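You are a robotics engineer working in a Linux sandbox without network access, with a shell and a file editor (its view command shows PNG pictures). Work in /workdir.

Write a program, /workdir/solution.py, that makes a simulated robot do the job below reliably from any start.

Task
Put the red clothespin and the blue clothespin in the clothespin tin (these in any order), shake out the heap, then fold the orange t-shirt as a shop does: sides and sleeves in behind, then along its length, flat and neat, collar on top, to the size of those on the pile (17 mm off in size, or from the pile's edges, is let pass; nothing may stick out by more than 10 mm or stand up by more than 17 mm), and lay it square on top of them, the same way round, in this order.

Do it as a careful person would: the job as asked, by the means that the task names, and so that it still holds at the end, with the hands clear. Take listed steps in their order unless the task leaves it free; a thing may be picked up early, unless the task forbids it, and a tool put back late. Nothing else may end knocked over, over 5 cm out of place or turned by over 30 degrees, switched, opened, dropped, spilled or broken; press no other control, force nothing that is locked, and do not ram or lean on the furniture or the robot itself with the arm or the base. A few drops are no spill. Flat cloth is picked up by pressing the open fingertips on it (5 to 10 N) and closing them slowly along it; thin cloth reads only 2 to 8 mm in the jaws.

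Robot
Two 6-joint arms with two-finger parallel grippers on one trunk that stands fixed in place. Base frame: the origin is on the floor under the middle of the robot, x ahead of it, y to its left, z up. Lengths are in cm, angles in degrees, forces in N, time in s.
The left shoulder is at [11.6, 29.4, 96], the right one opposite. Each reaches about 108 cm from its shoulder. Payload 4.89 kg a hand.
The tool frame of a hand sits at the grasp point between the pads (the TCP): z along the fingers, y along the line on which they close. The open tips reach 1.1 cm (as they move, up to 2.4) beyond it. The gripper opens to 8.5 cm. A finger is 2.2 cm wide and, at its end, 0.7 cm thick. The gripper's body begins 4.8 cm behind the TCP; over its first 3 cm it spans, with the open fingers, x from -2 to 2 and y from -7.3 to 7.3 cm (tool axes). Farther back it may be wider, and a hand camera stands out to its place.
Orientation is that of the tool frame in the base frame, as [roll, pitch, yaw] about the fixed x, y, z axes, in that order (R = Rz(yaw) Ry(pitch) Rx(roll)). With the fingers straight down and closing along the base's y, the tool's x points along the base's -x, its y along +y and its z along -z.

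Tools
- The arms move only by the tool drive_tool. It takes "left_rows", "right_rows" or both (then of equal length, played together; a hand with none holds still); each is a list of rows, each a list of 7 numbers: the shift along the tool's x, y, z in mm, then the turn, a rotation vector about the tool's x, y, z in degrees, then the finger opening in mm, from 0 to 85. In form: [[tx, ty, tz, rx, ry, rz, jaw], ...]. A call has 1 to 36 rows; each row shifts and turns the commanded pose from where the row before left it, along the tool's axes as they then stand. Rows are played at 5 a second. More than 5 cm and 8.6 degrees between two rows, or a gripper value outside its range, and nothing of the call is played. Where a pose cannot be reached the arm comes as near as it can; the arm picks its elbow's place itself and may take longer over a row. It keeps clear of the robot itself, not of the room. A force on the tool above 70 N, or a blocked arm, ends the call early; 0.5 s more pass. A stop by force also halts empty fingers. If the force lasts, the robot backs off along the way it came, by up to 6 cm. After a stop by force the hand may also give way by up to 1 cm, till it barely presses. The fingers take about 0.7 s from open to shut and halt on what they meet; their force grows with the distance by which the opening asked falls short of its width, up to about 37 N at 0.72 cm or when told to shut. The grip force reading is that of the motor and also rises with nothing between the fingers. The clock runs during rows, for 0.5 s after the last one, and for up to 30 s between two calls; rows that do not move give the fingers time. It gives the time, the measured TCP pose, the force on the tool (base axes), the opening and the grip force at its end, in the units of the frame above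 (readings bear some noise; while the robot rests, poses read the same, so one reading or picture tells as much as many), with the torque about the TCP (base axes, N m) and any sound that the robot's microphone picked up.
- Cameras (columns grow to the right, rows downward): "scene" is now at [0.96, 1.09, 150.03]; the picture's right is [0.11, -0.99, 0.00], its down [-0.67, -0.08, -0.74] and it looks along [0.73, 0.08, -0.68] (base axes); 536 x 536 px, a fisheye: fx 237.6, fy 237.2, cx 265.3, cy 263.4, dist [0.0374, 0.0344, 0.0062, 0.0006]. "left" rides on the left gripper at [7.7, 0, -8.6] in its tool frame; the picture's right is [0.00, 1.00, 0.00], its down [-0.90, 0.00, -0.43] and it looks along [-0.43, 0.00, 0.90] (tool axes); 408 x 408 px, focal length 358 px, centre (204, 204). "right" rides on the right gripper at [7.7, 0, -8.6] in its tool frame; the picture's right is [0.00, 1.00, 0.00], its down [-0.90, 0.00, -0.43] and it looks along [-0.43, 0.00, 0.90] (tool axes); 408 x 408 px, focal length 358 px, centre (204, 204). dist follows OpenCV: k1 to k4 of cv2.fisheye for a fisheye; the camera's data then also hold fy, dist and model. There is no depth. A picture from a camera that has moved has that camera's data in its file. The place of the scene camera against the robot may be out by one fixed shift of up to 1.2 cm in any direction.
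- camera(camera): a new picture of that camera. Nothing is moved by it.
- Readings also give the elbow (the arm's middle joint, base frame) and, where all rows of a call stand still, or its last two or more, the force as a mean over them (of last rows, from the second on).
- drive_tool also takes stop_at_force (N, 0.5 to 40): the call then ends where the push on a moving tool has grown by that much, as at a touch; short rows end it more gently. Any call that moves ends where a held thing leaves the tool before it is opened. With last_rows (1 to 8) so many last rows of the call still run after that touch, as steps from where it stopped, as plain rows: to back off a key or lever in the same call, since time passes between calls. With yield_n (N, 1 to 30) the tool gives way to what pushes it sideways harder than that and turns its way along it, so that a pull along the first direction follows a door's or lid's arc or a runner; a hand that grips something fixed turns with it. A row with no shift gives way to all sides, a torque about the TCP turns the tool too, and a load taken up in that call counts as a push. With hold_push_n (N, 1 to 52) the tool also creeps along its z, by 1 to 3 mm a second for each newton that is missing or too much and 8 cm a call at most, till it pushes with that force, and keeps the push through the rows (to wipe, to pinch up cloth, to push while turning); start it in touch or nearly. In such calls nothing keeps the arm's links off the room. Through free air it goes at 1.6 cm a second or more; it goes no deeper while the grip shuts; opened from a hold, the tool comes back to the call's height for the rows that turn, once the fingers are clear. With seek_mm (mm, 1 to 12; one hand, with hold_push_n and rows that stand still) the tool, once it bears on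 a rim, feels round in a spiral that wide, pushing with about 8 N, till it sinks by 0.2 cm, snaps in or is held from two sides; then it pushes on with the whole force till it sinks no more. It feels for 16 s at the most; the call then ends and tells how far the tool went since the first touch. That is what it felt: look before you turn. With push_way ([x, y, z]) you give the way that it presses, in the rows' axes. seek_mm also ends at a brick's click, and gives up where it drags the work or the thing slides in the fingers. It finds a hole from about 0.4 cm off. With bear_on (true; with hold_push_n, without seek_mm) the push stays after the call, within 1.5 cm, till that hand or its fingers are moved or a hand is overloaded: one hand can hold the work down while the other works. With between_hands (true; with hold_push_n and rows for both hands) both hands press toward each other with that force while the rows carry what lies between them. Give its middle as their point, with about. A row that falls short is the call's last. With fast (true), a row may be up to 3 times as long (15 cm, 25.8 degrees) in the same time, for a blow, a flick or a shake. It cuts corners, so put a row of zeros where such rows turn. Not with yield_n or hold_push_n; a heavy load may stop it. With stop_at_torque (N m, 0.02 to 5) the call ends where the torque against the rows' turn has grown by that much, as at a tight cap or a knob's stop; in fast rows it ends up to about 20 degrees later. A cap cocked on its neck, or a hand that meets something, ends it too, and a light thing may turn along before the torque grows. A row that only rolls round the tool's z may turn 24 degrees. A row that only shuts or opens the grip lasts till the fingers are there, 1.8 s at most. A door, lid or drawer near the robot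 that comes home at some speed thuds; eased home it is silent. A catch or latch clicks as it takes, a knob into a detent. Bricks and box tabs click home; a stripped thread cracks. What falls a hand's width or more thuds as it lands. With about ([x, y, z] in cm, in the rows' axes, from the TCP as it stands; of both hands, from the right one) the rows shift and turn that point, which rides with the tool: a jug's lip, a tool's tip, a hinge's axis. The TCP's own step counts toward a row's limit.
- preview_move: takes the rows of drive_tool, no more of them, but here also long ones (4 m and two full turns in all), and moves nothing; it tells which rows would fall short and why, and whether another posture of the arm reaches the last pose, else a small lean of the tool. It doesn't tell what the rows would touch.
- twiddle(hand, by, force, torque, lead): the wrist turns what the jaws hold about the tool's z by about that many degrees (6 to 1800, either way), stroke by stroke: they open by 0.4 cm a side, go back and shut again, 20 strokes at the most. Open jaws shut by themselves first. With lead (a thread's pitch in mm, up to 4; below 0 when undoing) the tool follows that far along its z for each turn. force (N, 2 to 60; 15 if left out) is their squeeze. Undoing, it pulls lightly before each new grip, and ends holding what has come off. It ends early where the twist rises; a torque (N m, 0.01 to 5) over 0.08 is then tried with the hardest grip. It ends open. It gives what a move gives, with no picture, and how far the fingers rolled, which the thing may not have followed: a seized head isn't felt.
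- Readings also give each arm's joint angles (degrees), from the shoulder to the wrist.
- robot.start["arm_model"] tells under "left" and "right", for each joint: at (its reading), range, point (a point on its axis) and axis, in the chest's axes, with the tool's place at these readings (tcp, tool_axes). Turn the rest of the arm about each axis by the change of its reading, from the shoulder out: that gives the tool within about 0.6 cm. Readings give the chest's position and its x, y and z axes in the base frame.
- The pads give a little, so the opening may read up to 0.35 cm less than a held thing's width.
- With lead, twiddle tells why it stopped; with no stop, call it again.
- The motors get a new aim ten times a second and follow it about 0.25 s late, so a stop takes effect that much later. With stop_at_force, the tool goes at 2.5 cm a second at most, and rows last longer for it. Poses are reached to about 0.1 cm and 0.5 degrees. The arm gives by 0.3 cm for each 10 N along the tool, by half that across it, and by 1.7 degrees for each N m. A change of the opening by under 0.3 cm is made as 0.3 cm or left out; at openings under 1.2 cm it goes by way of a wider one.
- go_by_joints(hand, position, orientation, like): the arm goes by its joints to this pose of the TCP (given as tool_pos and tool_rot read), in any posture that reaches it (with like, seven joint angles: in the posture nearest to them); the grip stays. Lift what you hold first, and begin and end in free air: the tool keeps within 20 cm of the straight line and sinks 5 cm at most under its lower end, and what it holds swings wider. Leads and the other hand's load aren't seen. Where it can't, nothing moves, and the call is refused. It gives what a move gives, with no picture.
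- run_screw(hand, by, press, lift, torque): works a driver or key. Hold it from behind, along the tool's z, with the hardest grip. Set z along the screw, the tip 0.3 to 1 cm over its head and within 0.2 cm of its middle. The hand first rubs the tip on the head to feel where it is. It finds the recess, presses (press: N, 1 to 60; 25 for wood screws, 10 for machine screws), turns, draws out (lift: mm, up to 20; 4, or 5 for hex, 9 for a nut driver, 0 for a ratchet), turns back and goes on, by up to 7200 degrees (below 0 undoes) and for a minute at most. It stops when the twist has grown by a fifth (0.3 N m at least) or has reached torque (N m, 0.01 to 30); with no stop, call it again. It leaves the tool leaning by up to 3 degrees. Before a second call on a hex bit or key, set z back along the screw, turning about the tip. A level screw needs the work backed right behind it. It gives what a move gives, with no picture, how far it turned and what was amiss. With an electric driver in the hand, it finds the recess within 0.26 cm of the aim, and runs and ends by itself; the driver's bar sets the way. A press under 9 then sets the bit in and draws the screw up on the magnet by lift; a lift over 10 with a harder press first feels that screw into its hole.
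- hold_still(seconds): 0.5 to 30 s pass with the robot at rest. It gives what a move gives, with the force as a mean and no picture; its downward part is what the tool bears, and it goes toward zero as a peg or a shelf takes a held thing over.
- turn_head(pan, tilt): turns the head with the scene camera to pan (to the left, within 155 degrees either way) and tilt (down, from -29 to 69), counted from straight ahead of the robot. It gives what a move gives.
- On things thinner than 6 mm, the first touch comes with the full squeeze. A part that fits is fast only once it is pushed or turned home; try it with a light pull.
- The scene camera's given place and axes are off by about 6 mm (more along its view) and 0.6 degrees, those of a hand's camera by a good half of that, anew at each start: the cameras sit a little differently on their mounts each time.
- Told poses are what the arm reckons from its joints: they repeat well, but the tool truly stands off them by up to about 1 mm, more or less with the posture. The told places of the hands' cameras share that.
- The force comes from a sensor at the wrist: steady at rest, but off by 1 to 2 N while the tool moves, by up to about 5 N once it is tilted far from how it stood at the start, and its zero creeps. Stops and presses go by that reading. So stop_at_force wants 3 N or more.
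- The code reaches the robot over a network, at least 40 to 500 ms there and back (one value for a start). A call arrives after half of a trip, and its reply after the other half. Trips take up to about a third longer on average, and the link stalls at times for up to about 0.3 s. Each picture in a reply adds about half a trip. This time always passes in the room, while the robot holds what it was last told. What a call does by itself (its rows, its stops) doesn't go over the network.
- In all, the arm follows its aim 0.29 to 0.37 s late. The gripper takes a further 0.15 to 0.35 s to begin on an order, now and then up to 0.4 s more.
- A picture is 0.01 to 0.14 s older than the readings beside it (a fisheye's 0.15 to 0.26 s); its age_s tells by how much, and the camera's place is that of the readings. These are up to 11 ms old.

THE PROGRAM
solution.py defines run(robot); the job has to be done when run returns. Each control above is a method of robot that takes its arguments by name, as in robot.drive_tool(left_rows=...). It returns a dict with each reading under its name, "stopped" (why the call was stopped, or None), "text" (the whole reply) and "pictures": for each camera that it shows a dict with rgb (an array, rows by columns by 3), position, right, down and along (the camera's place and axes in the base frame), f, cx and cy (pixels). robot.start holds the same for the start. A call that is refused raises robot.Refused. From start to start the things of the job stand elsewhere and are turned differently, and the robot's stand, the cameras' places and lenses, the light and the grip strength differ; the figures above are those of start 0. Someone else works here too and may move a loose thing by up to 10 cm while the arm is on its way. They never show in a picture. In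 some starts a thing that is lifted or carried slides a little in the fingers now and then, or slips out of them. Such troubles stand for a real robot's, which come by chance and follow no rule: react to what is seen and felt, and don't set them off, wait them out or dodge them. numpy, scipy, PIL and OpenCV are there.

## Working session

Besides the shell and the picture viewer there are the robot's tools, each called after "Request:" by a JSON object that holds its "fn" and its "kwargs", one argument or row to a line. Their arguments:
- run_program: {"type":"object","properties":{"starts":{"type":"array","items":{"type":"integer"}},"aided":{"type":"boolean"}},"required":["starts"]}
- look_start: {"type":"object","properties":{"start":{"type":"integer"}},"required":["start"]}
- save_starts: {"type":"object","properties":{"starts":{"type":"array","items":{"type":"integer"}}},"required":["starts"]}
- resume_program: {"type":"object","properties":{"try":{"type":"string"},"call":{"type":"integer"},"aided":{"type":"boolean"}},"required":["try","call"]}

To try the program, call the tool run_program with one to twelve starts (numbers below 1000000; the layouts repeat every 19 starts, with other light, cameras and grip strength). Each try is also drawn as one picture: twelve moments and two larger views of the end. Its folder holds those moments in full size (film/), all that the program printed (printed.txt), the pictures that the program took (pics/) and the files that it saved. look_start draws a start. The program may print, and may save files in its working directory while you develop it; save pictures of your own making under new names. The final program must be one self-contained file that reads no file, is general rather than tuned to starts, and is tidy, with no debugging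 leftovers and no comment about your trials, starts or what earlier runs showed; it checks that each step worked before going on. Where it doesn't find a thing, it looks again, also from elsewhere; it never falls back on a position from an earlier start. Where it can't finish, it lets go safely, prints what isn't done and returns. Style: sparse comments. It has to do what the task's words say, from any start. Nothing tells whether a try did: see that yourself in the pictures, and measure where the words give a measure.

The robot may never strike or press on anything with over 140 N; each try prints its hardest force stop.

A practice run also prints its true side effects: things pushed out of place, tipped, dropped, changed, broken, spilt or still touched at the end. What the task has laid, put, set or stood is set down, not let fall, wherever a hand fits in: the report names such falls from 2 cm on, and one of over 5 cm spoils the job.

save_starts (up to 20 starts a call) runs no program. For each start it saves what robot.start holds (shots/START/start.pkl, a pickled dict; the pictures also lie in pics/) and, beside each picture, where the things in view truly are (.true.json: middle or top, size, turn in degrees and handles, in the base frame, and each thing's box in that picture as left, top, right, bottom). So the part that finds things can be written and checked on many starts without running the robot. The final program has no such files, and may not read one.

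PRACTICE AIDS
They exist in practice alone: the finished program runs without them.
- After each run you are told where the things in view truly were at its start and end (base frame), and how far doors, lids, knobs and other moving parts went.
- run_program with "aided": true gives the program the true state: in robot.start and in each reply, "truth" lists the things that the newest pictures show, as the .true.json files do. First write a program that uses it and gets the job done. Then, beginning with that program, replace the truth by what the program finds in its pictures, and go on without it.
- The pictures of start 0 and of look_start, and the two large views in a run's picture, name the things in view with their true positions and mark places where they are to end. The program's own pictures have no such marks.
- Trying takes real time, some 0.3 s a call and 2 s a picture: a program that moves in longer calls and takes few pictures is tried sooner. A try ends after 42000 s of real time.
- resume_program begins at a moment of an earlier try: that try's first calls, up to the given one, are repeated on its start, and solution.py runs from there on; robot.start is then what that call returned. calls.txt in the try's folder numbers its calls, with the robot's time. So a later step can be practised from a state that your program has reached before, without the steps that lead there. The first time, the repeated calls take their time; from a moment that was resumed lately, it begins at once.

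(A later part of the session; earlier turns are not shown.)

```bash
cd /workdir; cat dev/src/40_unfold.py; cat dev/devmain.py dev/build.py dev/sim.py; cat /tmp/x3.py; cat dev/e2.py
```

```text
FLAT = np.array([76.0, -10.5, 90.0])
TOP_EDGE = unit(SHOULDER - CUFF)


def on_side(point, side):
    return np.asarray(point) * [1, side]


def inset(sight, xy, depth):
    """The place nearest to xy that lies so deep inside the cloth's edge."""
    inner = sight.grid.xy[np.abs(sight.depth - depth) < 0.15]
    inner = inner[inner[:, 0] > TABLE[0] + 1.8]
    return inner[np.argmin(np.linalg.norm(inner - xy, axis=1))]


def tip_grip(sight, tip):
    """A pinch across a tip of the cloth."""
    inward = unit(sight.points[np.linalg.norm(sight.points - tip, axis=1) < 5].mean(0) - tip)
    return inset(sight, tip + 1.8 * inward, 1.2), heading(inward) + 90


def side_grips(sight, pose, side):
    """Pinches on one side of the shirt: the left hand's at the sleeve's end, the right hand's at the hem."""
    edge = on_side(local(sight.edge, pose), side)
    grips = {}
    for hand, corner, along, outward in (("left", CUFF, TOP_EDGE, (0.1, 1)), ("right", HEM, np.array([1.0, 0]), (-0.8, 0.6))):
        found = edge[np.argmin(np.linalg.norm(edge - corner - 5 * np.array(outward), axis=1))]
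        xy = inset(sight, placed(on_side(found + 2.0 * along, side), pose), V.get("inset", 1.0))
        grips[hand] = (xy, pose[2] + heading(on_side(along, side)) + 90)
    return grips


def lay_in_line(hands, hand, height):
    """Lets the shirt hang from one hand and lays it along the table's edge, lowest point first."""
    yaw = yaw_of(hands.pose(hand)[1])
    start, end = ((72, -8), (68, 47)) if hand == "left" else ((70, 28), (66, -12))
    top = hands.leaning(hand, above(start, height), yaw)
    routes = {hand: [(hands.tip(hand) + 6 * UP,), top]}
    if not hands.clear(routes, margin=8):
        hands.move({OTHER[hand]: [(hands.tip(OTHER[hand]) + 4 * UP * (hands.tip(OTHER[hand])[2] < TABLE_Z + 9),), hands.rest(OTHER[hand])]})
    hands.carry(routes)
    hands.shake({hand: top[0]})
    hands.carry({hand: [hands.leaning(hand, above(end, 2), yaw)]})
    hands.let_go([hand], smooth=False)


def take_two(hands, grips):
    """Pinches with both hands; gives their yaws once the line between them runs across the robot."""
    line = grips["left"][0] - grips["right"][0]
    twist = wrap(90 - heading(line))
    wishes = {h: (*grips[h], -60 * SIDE[h] - twist) for h in HANDS}
    poses = hands.plan_pinch(wishes) if abs(twist) < 125 else None
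    if poses:
        hands.pinch(poses)
    else:
        poses = {h: (hands.plan_pinch({h: wishes[h]}) or {}).get(h) for h in HANDS}
        if None in poses.values():
            raise Trouble("the t-shirt is out of reach")
        hands.travel({"left": hands.rest("left")})
        hands.pinch({"right": poses["right"]})
        radius = max(0.9 * np.linalg.norm(line), 27)
        arc = [grips["left"][0] - radius * way(heading(line) + share * twist) for share in (0.25, 0.5, 0.75, 1)]
        yaw = yaw_of(poses["right"][1])
        hands.carry({"right": [(hands.tip("right") + 6 * UP,)] + [hands.leaning("right", above((np.clip(x, 55, 95), y), 9), yaw) for x, y in arc]})
        hands.pinch({"left": poses["left"]}, opening=36)
    return {h: yaw_of(poses[h][1]) + twist for h in HANDS}


def hang_from_two(hands, yaws, x, height, tilt=0.0):
    """Lifts the shirt by both hands, pulls it straight and shakes it; gives the distance of the hands."""
    line = hands.tip("left") - hands.tip("right")
    span, middle = np.linalg.norm(line), (hands.tip("left") + hands.tip("right"))[:2] / 2
    start = {h: yaw_of(hands.pose(h)[1]) for h in HANDS}

    def at(hand, share, apart):
        level, rise = way(share * tilt)
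        arm = SIDE[hand] * apart / 2 * np.r_[level * way(heading(line) + share * wrap(90 - heading(line))), rise]
        return above(middle + share * ((x, 7) - middle), 4 + share * (height - 4)) + arm

    routes = {h: [(hands.tip(h) + 4 * UP,)] for h in HANDS}
    for h in HANDS:
        routes[h] += [hands.leaning(h, at(h, u, span), start[h] + u * (yaws[h] - start[h])) for u in (0.33, 0.67)]
        routes[h].append((at(h, 1, span), hands.leaning(h, at(h, 1, span) + [2, 0, 2], yaws[h])[1]))
    hands.carry(routes)
    span = hands.pull_taut()
    print("SPAN", span)  #dbg
    hands.shake({h: at(h, 1, span - 0.5) for h in HANDS})
    hands.look("scene")  #dbg
    return span


def spread(hands, grips):
    """Shakes the shirt out between both hands and lays it toward the robot."""
    yaws = take_two(hands, grips)
    span = hang_from_two(hands, yaws, 96, 36)
    hands.carry({h: [hands.leaning(h, above((62, 10 + SIDE[h] * span / 2), 1.5), yaws[h])] for h in HANDS})
    hands.let_go(HANDS, smooth=False)


def lay_sideways(hands, grips, side):
    """Shakes the shirt out by one side and lays it face down, collar to the left."""
    yaws = take_two(hands, grips)
    tilt = V.get("tilt", 15)
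    span = hang_from_two(hands, yaws, *((90, 45) if side > 0 else (48, 42)), tilt)
    length, lead = span * way(tilt)
    routes = {}
    for h, y, ahead in (("left", FLAT[1] + 2 + length, lead), ("right", FLAT[1] + 2, 0)):
        x = FLAT[0] - side * (15 + ahead)
        if side > 0:
            path = [(FLAT[0] + 28, 42 + ahead), (FLAT[0] + 17, 33 + ahead), (x + ahead, 1 + ahead), (x, 1)]
        else:
            path = [(50, 4 + ahead), (60 + ahead, 3), (x - 3, 3), (x, 1)]
        routes[h] = [hands.leaning(h, above((along, y), height), yaws[h] + tilt * side) for along, height in path]
    hands.carry(routes, step=4.8)
    hands.let_go(HANDS, smooth=side < 0 and V.get("smooth", True))


def matched(sight, pose, start, end, side):
    """The share of a stretch of the pattern's outline that the cloth's edge follows."""
    distance = sight.misfit(pose)[0]
    points = on_side(SEAM, side)
    between = np.linalg.norm(points - start, axis=1) + np.linalg.norm(points - end, axis=1) < np.linalg.norm(end - start) + 0.3
    return np.mean(distance[between] < 1.3)


def open_sides(sight, fits):
    """Sides of the shirt that show a flat sleeve and the hem's corner, as (pose, side), best first."""
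    sides = []
    for score, pose in fits[:6]:
        for side in (1, -1):
            cuff, top = matched(sight, pose, CUFF_LOW, CUFF, side), matched(sight, pose, CUFF, COLLAR_BASE, side)
            hem, pit = sight.grid.read(sight.depth, placed(on_side([HEM, ARMPIT + (-4.5, 1.5)], side), pose))
            print("   side", round(score), pose.round(), side, "cuff %.2f top %.2f hem %.1f pit %.1f beyond %.0f" % (cuff, top, hem, pit, sight.beyond(pose))) if cuff + top > 0.8 else 0  #dbg
            if min(cuff, top) > 0.35 and score + 20 * (cuff + top) > 62 and hem > -10 and pit < 0 and sight.beyond(pose) < 60:
                sides.append((score + 20 * (cuff + top) + hem, pose, side))
    return [(pose, side) for _, pose, side in sorted(sides, key=lambda entry: -entry[0])]


def face_up(sight):
    return len(sight.ink) * sight.grid.cell ** 2 > 1.0


def lies_ready(sight, pose, leeway):
    """Whether the shirt lies flat and face down with its collar to the left; the near sleeve may hang."""
    outline = placed(SEAM, pose)
    misses = np.abs(sight.grid.read(sight.depth, outline[(outline[:, 0] > TABLE[0] + 1) & (SEAM[:, 1] < HEM[1] + 0.5)]))
    print("   ready?", pose.round(1), "mean %.2f max %.1f" % (misses.mean(), misses.max()), face_up(sight))  #dbg
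    placed_well = abs(wrap(pose[2] - FLAT[2])) < 15 and np.abs(pose[:2] - FLAT[:2]).max() < 7
    return placed_well and not face_up(sight) and misses.mean() < 0.6 * leeway and misses.max() < 3.5 * leeway


def tips_of(sight):
    """The corners of the outline's hull."""
    return cv2.approxPolyDP(cv2.convexHull(sight.edge.astype(np.float32)), 1.5, True)[:, 0].astype(float)


def put_down(hands):
    """Lays whatever the hands still hold on the table and opens them."""
    holding = [h for h in HANDS if hands.holds(h)]
    if len(holding) == 1:
        with contextlib.suppress(Trouble):
            return lay_in_line(hands, holding[0], 52 if holding[0] == "left" else 42)
    if holding:
        middle = np.mean([hands.tip(h)[:2] for h in holding], 0)
        hands.move({h: [hands.leaning(h, above(hands.tip(h)[:2] - middle + (84, 8), z), yaw_of(hands.pose(h)[1])) for z in (12, 3)] for h in holding})
        hands.let_go(holding, smooth=False)


def shake_out(hands):
    """Works the shirt open until it lies ready for folding; gives its sight and pose."""
    middle, held, hung = (80, 6), [], 0
    for attempt in range(V.get("rounds", 16)):
        sight = hands.survey(middle)
        if not sight.whole:
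            sight = hands.survey(sight.middle)
        fits = sight.fits() if sight.area > 0.4 * PATTERN_AREA else []
        if fits and lies_ready(sight, fits[0][1], 1 + 0.12 * max(attempt - 4, 0)):
            return sight, fits[0][1]
        sides = [(pose, side, side_grips(sight, pose, side)) for pose, side in open_sides(sight, fits)]
        sides = [entry for entry in sides if all(hands.plan_pinch({h: grip}) for h, grip in entry[2].items())]
        tips = tips_of(sight)
        fresh = [tip for tip in tips if all(np.linalg.norm(tip - xy) > 10 for xy in held)] or list(tips)
        ends = sorted(max(itertools.product(fresh, tips), key=lambda pair: np.linalg.norm(pair[0] - pair[1])), key=lambda xy: -xy[1])
        grips = {h: tip_grip(sight, end) for h, end in zip(HANDS, ends)}
        wide = np.linalg.norm(ends[0] - ends[1]) > 38 and all(hands.plan_pinch({h: grips[h]}) for h in HANDS)
        try:
            if sides:
                pose, side, grips = sides[0]
                show(hands, sight, pose, grips.values(), "side %d up %d" % (side, face_up(sight)))  #dbg
                lay_sideways(hands, grips, -side if face_up(sight) else side)
            elif wide and (hung >= 2 or sight.area > 0.5 * PATTERN_AREA and not hung):
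                show(hands, sight, None, grips.values(), "spread")  #dbg
                spread(hands, grips)
            else:
                origin = np.mean(held, 0) if held else sight.middle
                choices = ({h: tip_grip(sight, tip)} for h in HANDS for tip in sorted(fresh, key=lambda xy: -np.linalg.norm(xy - origin)))
                grips = next(filter(hands.plan_pinch, choices), None)
                if grips is None:
                    break
                show(hands, sight, None, grips.values(), "line")  #dbg
                hands.pinch(hands.plan_pinch(grips), opening=30)
                hand = next(iter(grips))
                lay_in_line(hands, hand, 54 if hand == "left" else 42)
            held, hung = [hands.tip(h)[:2] for h in grips], hung + 1 if len(grips) == 1 else 0
        except Trouble as trouble:
            print("Starting over:", trouble)
            put_down(hands)
            held, hung = [], 0
        middle = (70, 22) if hung else (78, 10)
    raise Trouble("the t-shirt did not come to lie open")

import sys, traceback
STARTS=[[51.56, 47.58, 108.7], [48.02, 35.55, 104.77], [46.96, 37.92, 108.81], [49.77, 42.37, 105.94], [44.55, 42.95, 105.82], [50.48, 53.3, 101.81], [60.03, 42.79, 105.07], [62.37, 47.93, 101.67], [62.48, 46.49, 103.58], [46.52, 39.58, 101.62], [54.48, 51.62, 110.63], [52.68, 53.24, 102.97], [57.72, 45.57, 107.72], [50.66, 42.48, 109.15], [60.19, 44.39, 104.46], [60.28, 47.09, 107.26], [51.66, 47.24, 103.86], [49.25, 50.39, 108.47], [44.63, 44.69, 105.59]]
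def run(robot):
    real=sys.stdout; sys.stdout=open('log.txt','w',buffering=1)
    k=int(np.argmin(np.linalg.norm(np.array(STARTS)-robot.start['left_tool_pos'],axis=1)))
    try:
        experiment(robot,k)
    except BaseException as e:
        traceback.print_exc(file=sys.stdout); print('EXC',repr(e)[:150],file=real)
    finally:
        sys.stdout.flush(); sys.stdout=real
import sys,glob,pickle,re
# usage: build.py out main.py [rel]
out=sys.argv[1]; files=sorted(glob.glob('/workdir/dev/src/[0-8]*.py'))+[a for a in sys.argv[2:] if a.endswith('.py')]
rel='rel' in sys.argv
s=''.join(open(f).read() for f in files)
if rel:
    s=''.join(l.replace('#rel ','') for l in s.splitlines(True) if not l.rstrip().endswith('#dbg'))
    s=re.sub(r'\n{4,}','\n\n\n',s); s=re.sub(r'\n\n\n(    )',r'\n\n\1',s)
else:
    s+='\nDEV_MODEL='+repr(pickle.load(open('/workdir/shots/0/start.pkl','rb'))['arm_model'])+'\n'
open(out,'w').write(s.rstrip()+'\n'); compile(s,out,'exec')
# sim.py exp.py state seeds...   runs experiment(robot,k) in the stand-in on two cores
import sys,os,time,glob,shutil,traceback
os.environ['OMP_NUM_THREADS']=os.environ['OPENBLAS_NUM_THREADS']='1'
sys.path.insert(0,'/workdir/dev'); os.system('python3 /workdir/dev/build.py /workdir/dev/sol.py')
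from world import *
from multiprocessing import Pool
src=open('/workdir/dev/sol.py').read()+open(sys.argv[1]).read(); open('/tmp/simsrc.py','w').write(src); OUTD=os.environ.get('OUT','/tmp/m')
def one(k):
    G={}; exec(compile(src,'/tmp/simsrc.py','exec'),G); d=OUTD+'/start%d'%k; shutil.rmtree(d,ignore_errors=True); os.makedirs(d); os.chdir(d); sys.stdout=open('log.txt','w',buffering=1); t=time.time()
    w=World(k,**eval('dict(%s)'%sys.argv[2])); w.film=bool(os.environ.get('FILM'))
    try: r=G['experiment'](w,k)
    except Exception as e: traceback.print_exc(file=sys.stdout); r='EXC '+repr(e)+' @'+'>'.join(f.name for f in traceback.extract_tb(e.__traceback__)[2:])
    np.save('end.npy',w.c.pos); cv2.imwrite('end.png',w.view(eye=w.c.pos.mean(0)+[-22,-10,42],at=w.c.pos.mean(0),size=400,f=1.0)[...,::-1])
    if w.film:
        F=w.frames[::max(1,-(-len(w.frames)//48))]; ims=[cv2.putText(w.view(P,a,size=240),'%.1f'%t,(3,12),0,.4,(255,255,0)) for t,P,a in F]; ims+=[ims[0]*0]*(-len(ims)%8)
        cv2.imwrite('film.png',np.vstack([np.hstack(ims[i:i+8]) for i in range(0,len(ims),8)])[...,::-1])
    print(k,'t%.0f busy%.0f real%.0f grips%d'%(w.t,w.busy,time.time()-t,w.grips),r,str(w.notes)[:300],file=sys.stderr)
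with Pool(2) as p: p.map(one,[int(a) for a in sys.argv[3:]],1)
def flatness(c):
    P=c.pos; m=(np.abs(c.uv[:,0])<16.1); A=c.uv[m][:,::-1]; B=P[m,:2]; a,b=A.mean(0),B.mean(0); U,_,W=np.linalg.svd((A-a).T@(B-b)); e=np.linalg.norm((c.uv[:,::-1]-a)@U@W+b-P[:,:2],axis=1)
    far=(~m)&(P[:,0]>80)
    return 'rms %.2f max %.1f farsleeve %.1f'%(np.sqrt((e[m]**2).mean()),e[m].max(),e[far].max())
def experiment(robot,k):
    h=Hands(robot); V['rounds']=3; s,p=shake_out(h); show(h,s,p,(),'ready'); return flatness(robot.c)
def grip_yaw(angle, around):
    return around + wrap(angle - around, 180)

def run(robot):
    print('wall0', time.time())
    g=Rig(robot)
    g.truth.update({t['name']:t for t in (robot.start['truth']['things'] if isinstance(robot.start['truth'],dict) else robot.start['truth'])})
    first=abs(robot.start['left_tool_pos'][0]-51.56)<0.02
    for h,yaw,dx in ((26,0,4),(14,-75,0),(14,75,0),(6,0,0)):
        g.move({'left':[(above((68+dx,28),h),fingers_down(yaw),85)],'right':[(above((68+dx,-12),h),fingers_down(yaw),85)]})
        g.look('left'); g.look('right')
    if first:
        g.move({'left':[(above((66,22),3),fingers_down(0),0)],'right':[(above((66,-12),3),fingers_down(0),0)]})
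        for j in (0,20,30,45,60,85):
            g.move({h:[(above(g.tip(h),0.6),None,j)] for h in HANDS})
            g.set_jaws(HANDS,[j]*8,hold_push_n=7)
            g.move({h:[(above(g.tip(h),2),None,j)] for h in HANDS})
            g.look('right')
        g.move({h:[(above(g.tip(h),1),None,30)] for h in HANDS})
        g.set_jaws(HANDS,[30,30,30,30,24,18,12,6,0,0],hold_push_n=7)
        g.move({h:[(above(g.tip(h),1),None,30)] for h in HANDS})
        g.set_jaws(HANDS,[30]*2,hold_push_n=7)
        g.play({h:[(g.tip(h)+[0.01*(i%2),0,0],g.pose(h)[1],j) for i,j in enumerate([24,18,12,6,0,0])] for h in HANDS})
        g.move({h:[(above(g.tip(h),1),None,30)] for h in HANDS})
        g.set_jaws(HANDS,[30],hold_push_n=7)
        g.set_jaws(HANDS,[0],hold_push_n=7)
        g.move({h:[(above(g.tip(h),10),None,85)] for h in HANDS})
    g.move({'left':[(above((82,40),26),fingers_down(0,-5),85)],'right':[(above((80,-33),30),fingers_down(0,-15),85)]})
    g.look('right')
    pic=g.look('left'); tin=find_tin(pic); pins={c:find_pin(pic,c) for c in('red','blue')}
    print(tin,pins)
    g.go('right',above((88,-33),25),fingers_down(90,10,0)); g.look('right')
    g.go('right',above((60,-40),35),fingers_down(0))
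    for c,side in (('blue',1),('red',-1)):
        xy,a=pins[c]
        R=fingers_down(grip_yaw(a,-90))
        g.go('left',above(xy,9),R,32)
        xy,a=find_pin(g.look('left'),c); print(c,xy,a,g.truth[c+' clothespin'])
        R=fingers_down(grip_yaw(a,-90))
        g.move({'left':[(above(xy,4),R),(above(xy,0.35),R)]},step=2)
        g.set_jaws(['left'],[0])
        g.go('left',above(xy,7.5)); g.look('left')
        R=fingers_down(-90)
        g.go('left',above(tin+[1.25*side,0],7.5),R)
        t2=find_tin(g.look('left')); print('tin',tin,t2,g.truth.get('clothespin tin inside'))
        g.go('left',above(tin+[1.25*side,0],3),R,step=2)
        g.go('left',above(tin+[1.25*side,0],0.8),R,step=0.4,stop_at_force=4)
        g.set_jaws(['left'],[10*g.width('left')+10])
        g.go('left',above(tin+[1.25*side,0],10),R,step=2.5)
        g.look('left')
    g.go('left',above(tin,16),fingers_down(-90),85); g.look('left')
    print('wall1', time.time())
```

```bash
cd /workdir; cat dev/world.py dev/util.py dev/sheet.py dev/sheet2.py
```

```text
"""Offline stand-in for the robot: own cloth model + renderer."""
import sys,pickle,os,numpy as np,cv2
sys.path.insert(0,'/workdir/dev')
from scipy.spatial.transform import Rotation as Rot
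from jit import jit
from cloth import Cloth,f4,i4,OUT
import sol as S
cv2.setNumThreads(1)
@jit
def raster(P,T,nt,w,h,zb,tid,bary):
    for t in range(nt):
        a=P[T[3*t]]
        b=P[T[3*t+1]]
        c=P[T[3*t+2]]
        lo=min(a,min(b,c))
        hi=max(a,max(b,c))
        if Z(lo)<=0.0: continue
        e=b-a
        f=c-a
        det=X(e)*Y(f)-Y(e)*X(f)
        if abs(det)<1e-6: continue
        for y in range(max(0,int(Y(lo))+1),min(h,int(Y(hi))+1)):
            for x in range(max(0,int(X(lo))+1),min(w,int(X(hi))+1)):
                dx=x-X(a)
                dy=y-Y(a)
                s=(dx*Y(f)-dy*X(f))/det
                u=(dy*X(e)-dx*Y(e))/det
                if s>=-0.001 and u>=-0.001 and s+u<=1.001:
                    q=vec((1.0-s-u)*Z(a),s*Z(b),u*Z(c))
                    z=X(q)+Y(q)+Z(q)
                    if z>zb[y*w+x]:
                        zb[y*w+x]=z
                        tid[y*w+x]=t
                        bary[y*w+x]=q/z
    return 0
def shirt_tex(base,front):
    im=np.zeros((460,540,3),np.uint8); im[:]=base; p=lambda a:np.round((np.array(a)+[27,1])*10).astype(np.int32); dk=tuple(int(c*.72) for c in base)
    cv2.polylines(im,[p([(-16,1.7),(16,1.7)])],0,dk,2)
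    for s in(1,-1):
        cv2.polylines(im,[p([(16*s,24.8),(14.3*s,31),(14.7*s,38.4)]),p([(17.9*s,23.5),(24.4*s,31.5)])],0,dk,2)
    cv2.ellipse(im,tuple(map(int,p((0,42.5)))),(70,65 if front else 25),0,180,360,dk,2)
    if front:
        cv2.fillPoly(im,[p([(-4,23),(4,23),(4,27.5),(5,28),(-5,28),(-4,27.5)])],(70,55,55))
        for x in(-3,0,3): cv2.polylines(im,[p([(x,30),(x+.4,31),(x-.4,32),(x,33)])],0,(225,215,200),4)
    return im.astype(np.float32)
TEX=[shirt_tex((190,110,50),0),shirt_tex((190,110,50),1),shirt_tex((60,100,150),1)]
def prism(poly,z0,z1):
    n=len(poly); V=np.r_[np.c_[poly,np.full(n,z0)],np.c_[poly,np.full(n,z1)],[[*np.mean(poly,0),z1]]]
    return V,np.array([t for i in range(n) for j in [(i+1)%n] for t in((i,j,n+j),(i,n+j,n+i),(n+i,n+j,2*n))])
def rot2(a): c,s=S.way(a); return np.array([[c,-s],[s,c]])
SQ=np.array([(-1,-1),(1,-1),(1,1),(-1,1)])/2
PILE=np.array([(-8.4,20.6),(8.4,20.6),(9.45,21.6),(9.45,40),(8.6,41),(7.2,41.8),(6,43.4),(3.5,42.3),(0,41.9),(-3.5,42.3),(-6,43.4),(-7.2,41.8),(-8.6,41),(-9.45,40),(-9.45,21.6)])
CAM=np.array([[0,1,0],[-.902,0,-.432],[-.432,0,.902]]).T
def ext(j): return np.interp(j,[30,45,60,85],[2.4,2.2,1.9,1.1])
class World:
    class Refused(Exception): pass
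    def __init__(s,seed,state='heap',miss=0.0,slip=0.0,pins_done=False,**kw):
        s.rng=r=np.random.default_rng(seed); s.seed=seed; s.miss=miss; s.slip=slip
        s.base=pickle.load(open(f'/workdir/shots/{seed%19}/start.pkl','rb'))
        s.arms={h:S.Arm(s.base['arm_model'][h],np.array([0,0,96.])) for h in S.HANDS}
        s.cmd={h:[np.array(s.base[h+'_tool_pos']),Rot.from_euler('xyz',s.base[h+'_tool_rot'],degrees=True).as_matrix(),85.] for h in S.HANDS}
        s.act={h:[v[0].copy(),v[1].copy(),85.] for h,v in s.cmd.items()}; s.free={h:v[0].copy() for h,v in s.cmd.items()}; s.mid={h:v[0].copy() for h,v in s.cmd.items()}
        s.F={h:np.zeros(3) for h in S.HANDS}; s.hold={h:None for h in S.HANDS}; s.t=0; s.busy=0; s.notes=[]; s.grips=0
        s.pile=(np.array([r.uniform(76,89.5),r.uniform(-42,-31)]),r.uniform(-107,-62)); s.tin=np.array([r.uniform(84,91),r.uniform(39,46)])
        s.pins={c:[np.array([x+r.uniform(-2,2),r.uniform(38,44),74.]),r.uniform(-110,-70)] for c,x in(('red',66),('blue',73.5))}
        if pins_done:
            for c,d in(('red',-1.25),('blue',1.25)): s.pins[c]=[np.r_[s.tin+[d,0],74.4],-90]
        s.pinned=None
        s.c=Cloth(**{**dict(bend=r.uniform(1.5,2.1),mu=r.uniform(.4,.6),mut=r.uniform(.7,.95)),**kw}); s.c.boxes([(np.r_[s.pile[0],79],s.pile[1],9.45,11.2,1.5),(np.r_[s.pile[0],74.8],s.pile[1],12,14,.8),(np.r_[s.tin,79],0,5,5,2.5)])
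        s.awake=0; s.frames=[]; s.film=False
        if isinstance(state,str) and state=='heap': s.heap()
        elif isinstance(state,str):
            uv=s.c.uv; P=np.c_[uv[:,1]-21,uv[:,0]]@rot2(r.uniform(-4,4)).T+[81+r.uniform(-1,1),9+r.uniform(-1,1)]; s.c.set(np.c_[P,np.full(len(P),74.2)])
        else: s.c.set(state)
        g=cv2.GaussianBlur(r.normal(0,1,(700,1200)).astype(np.float32),(0,0),sigmaX=14,sigmaY=2); g2=cv2.GaussianBlur(r.normal(0,1,(700,1200)).astype(np.float32),(0,0),2)
        s.table=(1+.06*g/g.std()+.03*g2/g2.std())[...,None]*np.float32([78,100,82])
        s.cast={c:r.uniform(.94,1.06,3)*r.uniform(.75,1.15) for c in('left','right','scene')}
        s.start=dict(s.reply(),arm_model=s.base['arm_model'],pictures={c:s.picture(c) for c in s.cast})
    def heap(s):
        f='/tmp/heap%d.npy'%(s.seed%40); r=np.random.default_rng(s.seed%40); c=s.c
        if not os.path.exists(f):
            P=np.c_[c.uv-(0,22),np.zeros(c.n)]@Rot.from_euler('z',r.uniform(0,6.3)).as_matrix().T; i=np.array([r.integers(c.n)])
            c.set(P-P[i]+[85,2,125]+r.normal(0,.03,P.shape))
            for k in range(150): c.step(i,np.array([[85,2,125]]))
            for k in range(130): c.step(i,np.array([[85+2*np.sin(k/12),2+2*np.sin(k/17),125-k/3]]))
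            for k in range(80): c.step()
            np.save(f,c.pos)
        P=np.load(f); P[:,:2]=(P[:,:2]-P[:,:2].mean(0))@rot2(s.rng.uniform(0,360)).T+[85.5,2.5]; c.set(P)
    def note(s,t):
        s.notes.append(t); print('  !!',t)
    def reply(s,stopped=None,text=''):
        d={'stopped':stopped,'text':text,'t':round(s.t,1),'chest position':[0,0,96.]}
        for h,(p,R,j) in s.act.items():
            d.update({h+'_tool_pos':p.round(2).tolist(),h+'_tool_rot':Rot.from_matrix(R).as_euler('xyz',degrees=True).round(2).tolist(),h+'_contact_force':(s.F[h]+s.rng.normal(0,.3,3)).round(1).tolist(),h+'_grip_width':round(j/10,2),h+'_finger_force':30. if s.cmd[h][2]<j-.5 or j<.1 else 0.})
        return d
    def floor(s,xy):
        l=np.abs(rot2(s.pile[1]).T@(xy-s.pile[0])); z=79 if l[0]<9.5 and l[1]<11.5 else 74.8 if l[0]<12 and l[1]<14 else 74.4 if np.linalg.norm(xy-s.tin)<5.5 else 74 if xy[0]>58 else 0
        return z
    def grab(s,h):
        p,R,j=s.act[h]; tip=p+R[:,2]*ext(j)
        for c,(q,a) in s.pins.items():
            l=(q-tip)@R
            if abs(l[0])<3 and abs(l[1])<j/20 and abs(l[2])<1.2 and abs(S.wrap(a-S.heading(R[:,0]),180))<25: return dict(pin=c,w=15.5,l=l*[1,0,1])
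        L=(s.c.pos-tip)@R; flat=abs(R[2,1])<.5
        if flat: i=np.where((np.abs(L[:,0])<1.25)&(np.abs(L[:,1])<j/20+.35)&(L[:,2]<.7+1.2*abs(R[2,0]))&(L[:,2]>-7))[0]
        else: i=np.where((np.abs(L[:,0])<1.25)&(np.abs(L[:,1])<j/20)&(L[:,2]<0)&(L[:,2]>-5))[0]
        o=s.hold[S.OTHER[h]]
        if o and 'i' in o: i=np.setdiff1d(i,o['i'])
        if not len(i): return dict(w=0)
        s.grips+=1; cl=[]
        for u in s.c.uv[i]:
            if all(np.linalg.norm(u-v)>5 for v in cl): cl.append(u)
        print('GRAB',h,[u.round().astype(int).tolist() for u in cl])
        if s.rng.random()<s.miss: print('  (missed)'); return dict(w=0)
        a=L[i]; b=a.copy()
        if flat:
            up=np.minimum(s.c.pos[i,2]-s.c.pos[i,2].min(),3)*.4; sg=np.clip(a[:,1]/.5,-1,1)
            b[:,1]=sg*(.18+up); b[:,2]=-(j/20+.35-np.abs(a[:,1]))*.9-up-.1
            w=np.clip(len(i)*.6,1.2,12)
        else:
            y=a[:,1]-np.polyval(np.polyfit(a[:,2],a[:,1],1),a[:,2]) if len(i)>3 else a[:,1]*0
            b[:,1]=y*.9; w=np.clip(np.ptp(y)*6,1.2,20)
        return dict(i=i,a=a,b=b,j=j,w=w,u=0,flat=flat)
    def tick(s,aim):
        """0.02 s"""
        s.t+=.02; idx=[];tg=[]
        for h,(p,R,j) in aim.items():
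            A=s.act[h]; s.mid[h]+=(p-s.mid[h])*.25; s.free[h]+=(s.mid[h]-s.free[h])*.25
            if np.abs(A[1]-R).max()>1e-5: U,_,V=np.linalg.svd(A[1]+(R-A[1])*.16); A[1]=U@V
            H=s.hold[h]
            if j<A[2]-2 and H is None and j<A[2]*.8 and (j<16 or s.F[h][2]>1): H=s.hold[h]=s.grab(h)
            A[2]=max(A[2]+np.clip(j-A[2],-2,2.4),H['w'] if H else 0)
            tip=s.free[h]+A[1][:,2]*ext(A[2]); low=tip[2]-1.1*abs(A[1][2,0])-abs(A[1][2,1])*(A[2]/20+.7)
            fl=s.floor(tip[:2])
            if low<fl+2 and abs(A[1][2,1])<.5 and not H:
                P=s.c.pos; fl+=min(1.2,.05*((np.abs(P[:,:2]-tip[:2])<1.2).all(1)).sum())
            pen=max(0,fl+.05-low)
            if pen>2.4: s.note('rammed %s %s'%(h,tip.round(1))) if not s.notes or 'rammed' not in s.notes[-1] else 0
            A[0]=s.free[h]+[0,0,pen]; s.F[h]=np.array([0,0,pen/.03]); tip=tip+[0,0,pen]
            if H and 'i' in H:
                u=np.clip((H['j']-A[2])/(H['j']-H['w']+1e-6),0,1); opening=j>A[2]-.01 and j>H['w']+1 and u<H['u']+1e-6 and H['u']>.9
                H['u']=max(u,H['u'])
                if opening and (pen<.02 or abs(j-A[2])<.01 or u==0): H=s.hold[h]=None
                elif u>.99 and tip[2]>84 and s.rng.random()<s.slip*.02: s.hold[h]=dict(w=0); s.lost=h; print('  (slipped)')
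                else: idx.append(H['i']); tg.append(tip+(H['a']+(H['b']-H['a'])*u)@A[1].T)
            elif H and j>H['w']+3 and j>=A[2]:
                if 'pin' in H:
                    q=s.pins[H['pin']][0]; z=s.floor(q[:2])
                    if q[2]-z>2: s.note('pin dropped')
                    q[2]=z
                s.hold[h]=None
            elif H and 'pin' in H: s.pins[H['pin']]=[tip+A[1]@H['l'],S.heading(A[1][:,0])]
        if len(idx)==2:
            D=tg[0][:,None]-tg[1]; d=np.linalg.norm(D,axis=2); rest=np.linalg.norm(s.c.uv[idx[0]][:,None]-s.c.uv[idx[1]],axis=2); f=max(0,(d-rest).max())*2.5; v=S.unit(D.mean((0,1)))
            s.F['left']=s.F['left']-f*v; s.F['right']=s.F['right']+f*v
            if f>22: s.note('torn from grip'); s.hold['right']=dict(w=0); s.lost='right'
        if idx:
            s.awake=45; i=np.concatenate(idx); t=np.vstack(tg); s.c.step(i,(s.c.pos[i]+t)/2); s.c.step(i,t)
        elif s.awake: s.awake-=1; s.c.step(); s.c.step()
        if s.awake:
            s.busy+=.02
            if s.film and round(s.busy/.02)%25==0: s.frames.append((s.t,s.c.pos,{h:[v[0].copy(),v[1].copy(),v[2]] for h,v in s.act.items()}))
    def drive_tool(s,left_rows=None,right_rows=None,fast=False,stop_at_force=None,hold_push_n=None,last_rows=0):
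        rows={h:r for h,r in(('left',left_rows),('right',right_rows)) if r}; n=len(next(iter(rows.values()))); assert 1<=n<=36 and all(len(r)==n for r in rows.values())
        for r in sum(rows.values(),[]):
            if np.linalg.norm(r[:3])>(150 if fast else 50) or np.linalg.norm(r[3:6])>(25.8 if fast else 8.6) or not 0<=r[6]<=85: raise s.Refused(str(r))
        for _ in range(8): s.tick(s.cmd)
        F0={h:s.F[h].copy() for h in rows}; stopped=None; text=''; s.lost=None
        for k in range(n):
            old={h:list(v) for h,v in s.cmd.items()}; new=dict(old); T=.2
            for h in rows:
                r=np.array(rows[h][k]); p,R,j=old[h]; new[h]=[p+R@r[:3]/10,R@Rot.from_rotvec(r[3:6],degrees=True).as_matrix(),r[6]]
                if stop_at_force: T=max(T,np.linalg.norm(r[:3])/25)
                if np.linalg.norm(r[:6])<.5 and abs(j-r[6])>1: T=max(T,.6)
                if hold_push_n: new[h][0]=new[h][0]+R[:,2]*np.clip((hold_push_n-s.F[h][2])*.025,-.3,.3)
            B={h:s.arms[h].balls(v[0]+2.4*v[1][:,2],v[1]) for h,v in new.items()}
            bad=[h for h in B if B[h] is None and s.arms[h].solve(*new[h][:2]) is None]
            if bad or (all(b is not None for b in B.values()) and S.gap(*B.values())<0):
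                text='%s hand out of reach, approached as far as the arm can: row %d (short by 1 cm)'%((bad or list(rows))[0],k+1); s.note(('reach %s '%bad if bad else 'arms meet ')+str({h:(v[0].round().tolist(),S.attitude(v[1]).round().tolist()) for h,v in new.items()})); break
            m=round(T/.02)
            for q in range(1,m+1):
                s.cmd={h:[old[h][0]+(new[h][0]-old[h][0])*q/m,old[h][1]+(new[h][1]-old[h][1])*q/m,new[h][2]] for h in old}; s.tick(s.cmd)
                for h in rows:
                    if stop_at_force and np.linalg.norm(s.F[h])-np.linalg.norm(F0[h])>stop_at_force: stopped='stopped in row %d (%s hand): the force on the tool changed by as much as was asked'%(k+1,h)
                    if np.linalg.norm(s.F[h])>70: stopped='stopped: the force on the tool passed its limit'; s.note('force')
                if s.lost: stopped='stopped in row %d (%s hand): the held thing left the tool'%(k+1,s.lost)
                if stopped: break
            if stopped:
                for h in rows: s.cmd[h][0]=s.free[h].copy(); s.cmd[h][1]=s.act[h][1].copy()
                break
        for _ in range(25): s.tick(s.cmd)
        for h in rows: s.act[h][1]=s.cmd[h][1].copy()
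        return s.reply(stopped,text)
    def hold_still(s,seconds):
        for _ in range(int(seconds/.02)): s.tick(s.cmd)
        return s.reply()
    def turn_head(s,**k): return s.reply()
    def meshes(s,act):
        M=[]; c,a=s.pile; R=rot2(a)
        M.append((*prism(SQ*[24,28]@R.T+c,74,74.8),(205,203,195))); M.append((*prism((PILE-[-.3,32.3])@R.T+c,74.8,76.9),(170,150,50)))
        M.append((*prism((PILE-[0,32])@R.T+c,76.9,78.7),'pile'))
        ring=np.array([S.way(a) for a in range(0,360,15)])*5.5+s.tin; V,T=prism(ring,74,79); M.append((V,T[np.arange(len(T))%3<2],(165,163,150))); M.append((*prism(ring,74,74.4),(135,133,122)))
        for k,(p,a) in s.pins.items(): M.append((*prism(SQ*[7.4,1.6]@rot2(a).T+p[:2],p[2],p[2]+1.5),(185,55,50) if k=='red' else (45,90,165)))
        for h,(p,R,j) in act.items():
            for sg in(1,-1): V,T=prism(SQ*[2.2,.7]+[0,sg*(j/20+.35)],-4.8,ext(j)); M.append((V@R.T+p,T,(35,35,35)))
            V,T=prism(SQ*[4,9],-12,-6); M.append((V@R.T+p,T,(35,35,35)))
        return M
    def render(s,pic,P=None,act=None):
        P=s.c.pos if P is None else P; M=[(P,s.c.T,'cloth')]+s.meshes(act or s.act); h,w=pic.rgb.shape[:2]
        off=np.cumsum([0]+[len(m[0]) for m in M]); V=np.vstack([m[0] for m in M]); T=i4(np.vstack([m[1]+o for m,o in zip(M,off)])); obj=np.repeat(np.arange(len(M)),[len(m[1]) for m in M])
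        z=(V-pic.place)@pic.axes[:,2]; Q=f4(np.c_[pic.project(V),np.where(z>.6,1/np.maximum(z,.6),-1)])
        rays=pic.rays(np.stack(np.meshgrid(np.arange(w),np.arange(h)),-1)); d=(73.9-pic.place[2])/np.minimum(rays[...,2],-1e-3); G=pic.place+rays*d[...,None]
        on=(G[...,0]>58)&(G[...,0]<128)&(np.abs(G[...,1])<60)
        im=cv2.remap(s.table,((G[...,1]+60)*10).astype(np.float32),((G[...,0]-58)*10).astype(np.float32),cv2.INTER_LINEAR,borderMode=cv2.BORDER_REFLECT); im[~on]=(125,122,118)
        zb=np.where(on,1/(d*(rays@pic.axes[:,2])),0).astype(np.float32).ravel(); tid=np.full(h*w,-1,np.int32); bary=np.zeros((h*w,4),np.float32)
        raster(Q,T,len(T),w,h,zb,tid,bary)
        N=np.cross(V[T[:,1]]-V[T[:,0]],V[T[:,2]]-V[T[:,0]]); VN=np.zeros_like(P); [np.add.at(VN,s.c.T[:,k],N[:len(s.c.T)]) for k in range(3)]
        k=np.where(tid>=0)[0]; t=tid[k]; b=bary[k,:3,None]; n=S.unit(N[t]); ry=rays.reshape(-1,3)[k]; facing=(n*ry).sum(1)<0
        col=np.array([(0,0,0) if isinstance(m[2],str) else m[2] for m in M],np.float32)[obj[t]]; X=(V[T[t]]*b).sum(1)
        look=lambda tex,uv:tex[np.clip((uv[:,1]+1)*10,0,459).astype(int),np.clip((uv[:,0]+27)*10,0,539).astype(int)]
        c=obj[t]==0; uv=(s.c.uv[T[t[c]]]*b[c]).sum(1); col[c]=np.where(facing[c,None],look(TEX[1],uv),look(TEX[0],uv)); n[c]=S.unit((VN[T[t[c]]]*b[c]).sum(1))
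        c=obj[t]==3; col[c]=look(TEX[2],(X[c,:2]-s.pile[0])@rot2(s.pile[1])+[0,32])
        n*=np.where(facing,1,-1)[:,None]; im=im.reshape(-1,3); im[k]=col*(.62+.38*(n@S.unit([-.3,.2,1])))[:,None]
        Z=np.full(h*w,74,np.float32); Z[k]=np.clip(X[:,2],74,84); Z=Z.reshape(h,w); ao=np.clip(1-.45*np.maximum(cv2.GaussianBlur(Z,(0,0),5)-Z,0),.55,1)
        return im.reshape(h,w,3)*ao[...,None]
    def picture(s,cam):
        if cam=='scene': d=dict(s.base['pictures']['scene'])
        else:
            p,R,_=s.act[cam]; A=R@CAM; d=dict(rgb=np.zeros((408,408,3),np.uint8),position=p+R@[7.7,0,-8.6],right=A[:,0],down=A[:,1],along=A[:,2],f=358.,cx=204.,cy=204.)
        im=cv2.GaussianBlur(s.render(S.Picture(d)),(0,0),.6)*s.cast[cam]
        d['rgb']=np.clip(im+s.rng.normal(0,2,im.shape),0,255).astype(np.uint8); return d
    def camera(s,camera):
        for _ in range(10): s.tick(s.cmd)
        return {'pictures':{camera:s.picture(camera)},'truth':[dict(name='mesh',pos=s.c.pos)]}
    def view(s,P=None,act=None,eye=(25,-25,135),at=(80,3,84),size=300,f=1.1):
        z=S.unit(np.array(at)-eye); x=S.unit(np.cross(z,[0,0,1])); d=dict(rgb=np.zeros((size,size,3),np.uint8),position=eye,right=x,down=np.cross(z,x),along=z,f=size*f,cx=size/2,cy=size/2)
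        return np.clip(s.render(S.Picture(d),P,act),0,255).astype(np.uint8)
import sys,glob;sys.path.insert(0,'/workdir/dev')
from sol import *
def load(run,n):
    d=pickle.load(open(glob.glob('/workdir/runs/%s/shot_%03d_*'%(run,n))[0],'rb'))
    p=Picture(d['data']); c=d['camera']; p.cam=c; p.now=d['now']; p.truth=d['truth']
    if c!='scene':
        p=remounted(p,d['mount'][c])
        rot=Rotation.from_euler('xyz',d['now'][c+'_tool_rot'],degrees=True).as_matrix()
        p.hide_fingers(np.array(d['now'][c+'_tool_pos'])+TIP*rot[:,2],rot,d['now'][c+'_grip_width'])
    return p
def save(ims,cols,out='/tmp/o.png'):
    ims=[np.clip(i,0,255).astype(np.uint8) for i in ims]
    ims=[np.dstack([i]*3) if i.ndim==2 else i for i in ims]
    H=max(i.shape[0] for i in ims);W=max(i.shape[1] for i in ims)
    ims=[np.pad(i,((0,H-i.shape[0]),(0,W-i.shape[1]),(0,0))) for i in ims]
    ims+=[ims[0]*0]*(-len(ims)%cols)
    cv2.imwrite(out,np.vstack([np.hstack(ims[i:i+cols]) for i in range(0,len(ims),cols)])[...,::-1])
def px(grid,xy): 
    c=grid.cells(np.asarray(xy)[...,:2]); return np.round(c[...,::-1]).astype(int)
MOUNTS=pickle.load(open('/workdir/dev/mounts.pkl','rb'))
def old_sight(r,n):
    return Sight([remounted(p,MOUNTS[r][p.cam]) for p in (load('005_start%d'%r,n-2),load('005_start%d'%r,n-1))])
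def draw(s,pose=None,text='',box=(52,116,-22,52),scale=1):
    im=np.clip(s.rgb,0,255).astype(np.uint8).copy(); g=s.grid
    cv2.polylines(im,[px(g,s.edge)],1,(0,255,255),1)
    if pose is not None:
        for p,d in zip(px(g,placed(SEAM,pose)),s.misfit(pose)[0]): cv2.circle(im,tuple(map(int,p)),1,(0,255,0) if d<1 else (255,0,255),-1)
    a,b=px(g,(box[1],box[3])),px(g,(box[0],box[2])); im=cv2.resize(im[a[1]:b[1],a[0]:b[0]],None,fx=scale,fy=scale,interpolation=cv2.INTER_AREA)
    for i,t in enumerate(text.split('\n')): cv2.putText(im,t,(3,14+15*i),0,0.45,(255,255,0),1)
    return im
import sys,glob,cv2,numpy as np
# sheet.py out scale pattern dirs...
out,scale,pat=sys.argv[1],float(sys.argv[2]),sys.argv[3]
rows=[]
for d in sys.argv[4:]:
    ims=[]
    for f in sorted(glob.glob(d+'/'+pat)):
        im=cv2.resize(cv2.imread(f),None,fx=scale,fy=scale,interpolation=cv2.INTER_AREA)
        cv2.putText(im,d.split('start')[-1]+':'+f.split('_')[-1][:-4],(3,14),0,0.5,(0,255,255),1); ims.append(im)
    if ims: rows.append(np.hstack(ims))
W=max(r.shape[1] for r in rows)
cv2.imwrite(out,np.vstack([np.pad(r,((0,0),(0,W-r.shape[1]),(0,0))) for r in rows]))
import sys,glob,cv2,numpy as np
# sheet2.py cols scale files...
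cols,scale=int(sys.argv[1]),float(sys.argv[2]); ims=[]
for f in sys.argv[3:]:
    im=cv2.imread(f)
    if im is None: continue
    im=cv2.resize(im,None,fx=scale,fy=scale,interpolation=cv2.INTER_AREA); cv2.putText(im,f.split('start')[-1].replace('top_','')[:-4],(3,13),0,0.45,(0,255,255),1); ims.append(im)
H=max(i.shape[0] for i in ims);W=max(i.shape[1] for i in ims); ims=[np.pad(i,((0,H-i.shape[0]),(0,W-i.shape[1]),(0,0))) for i in ims]; ims+=[ims[0]*0]*(-len(ims)%cols)
cv2.imwrite('/tmp/o.png',np.vstack([np.hstack(ims[i:i+cols]) for i in range(0,len(ims),cols)]))
```

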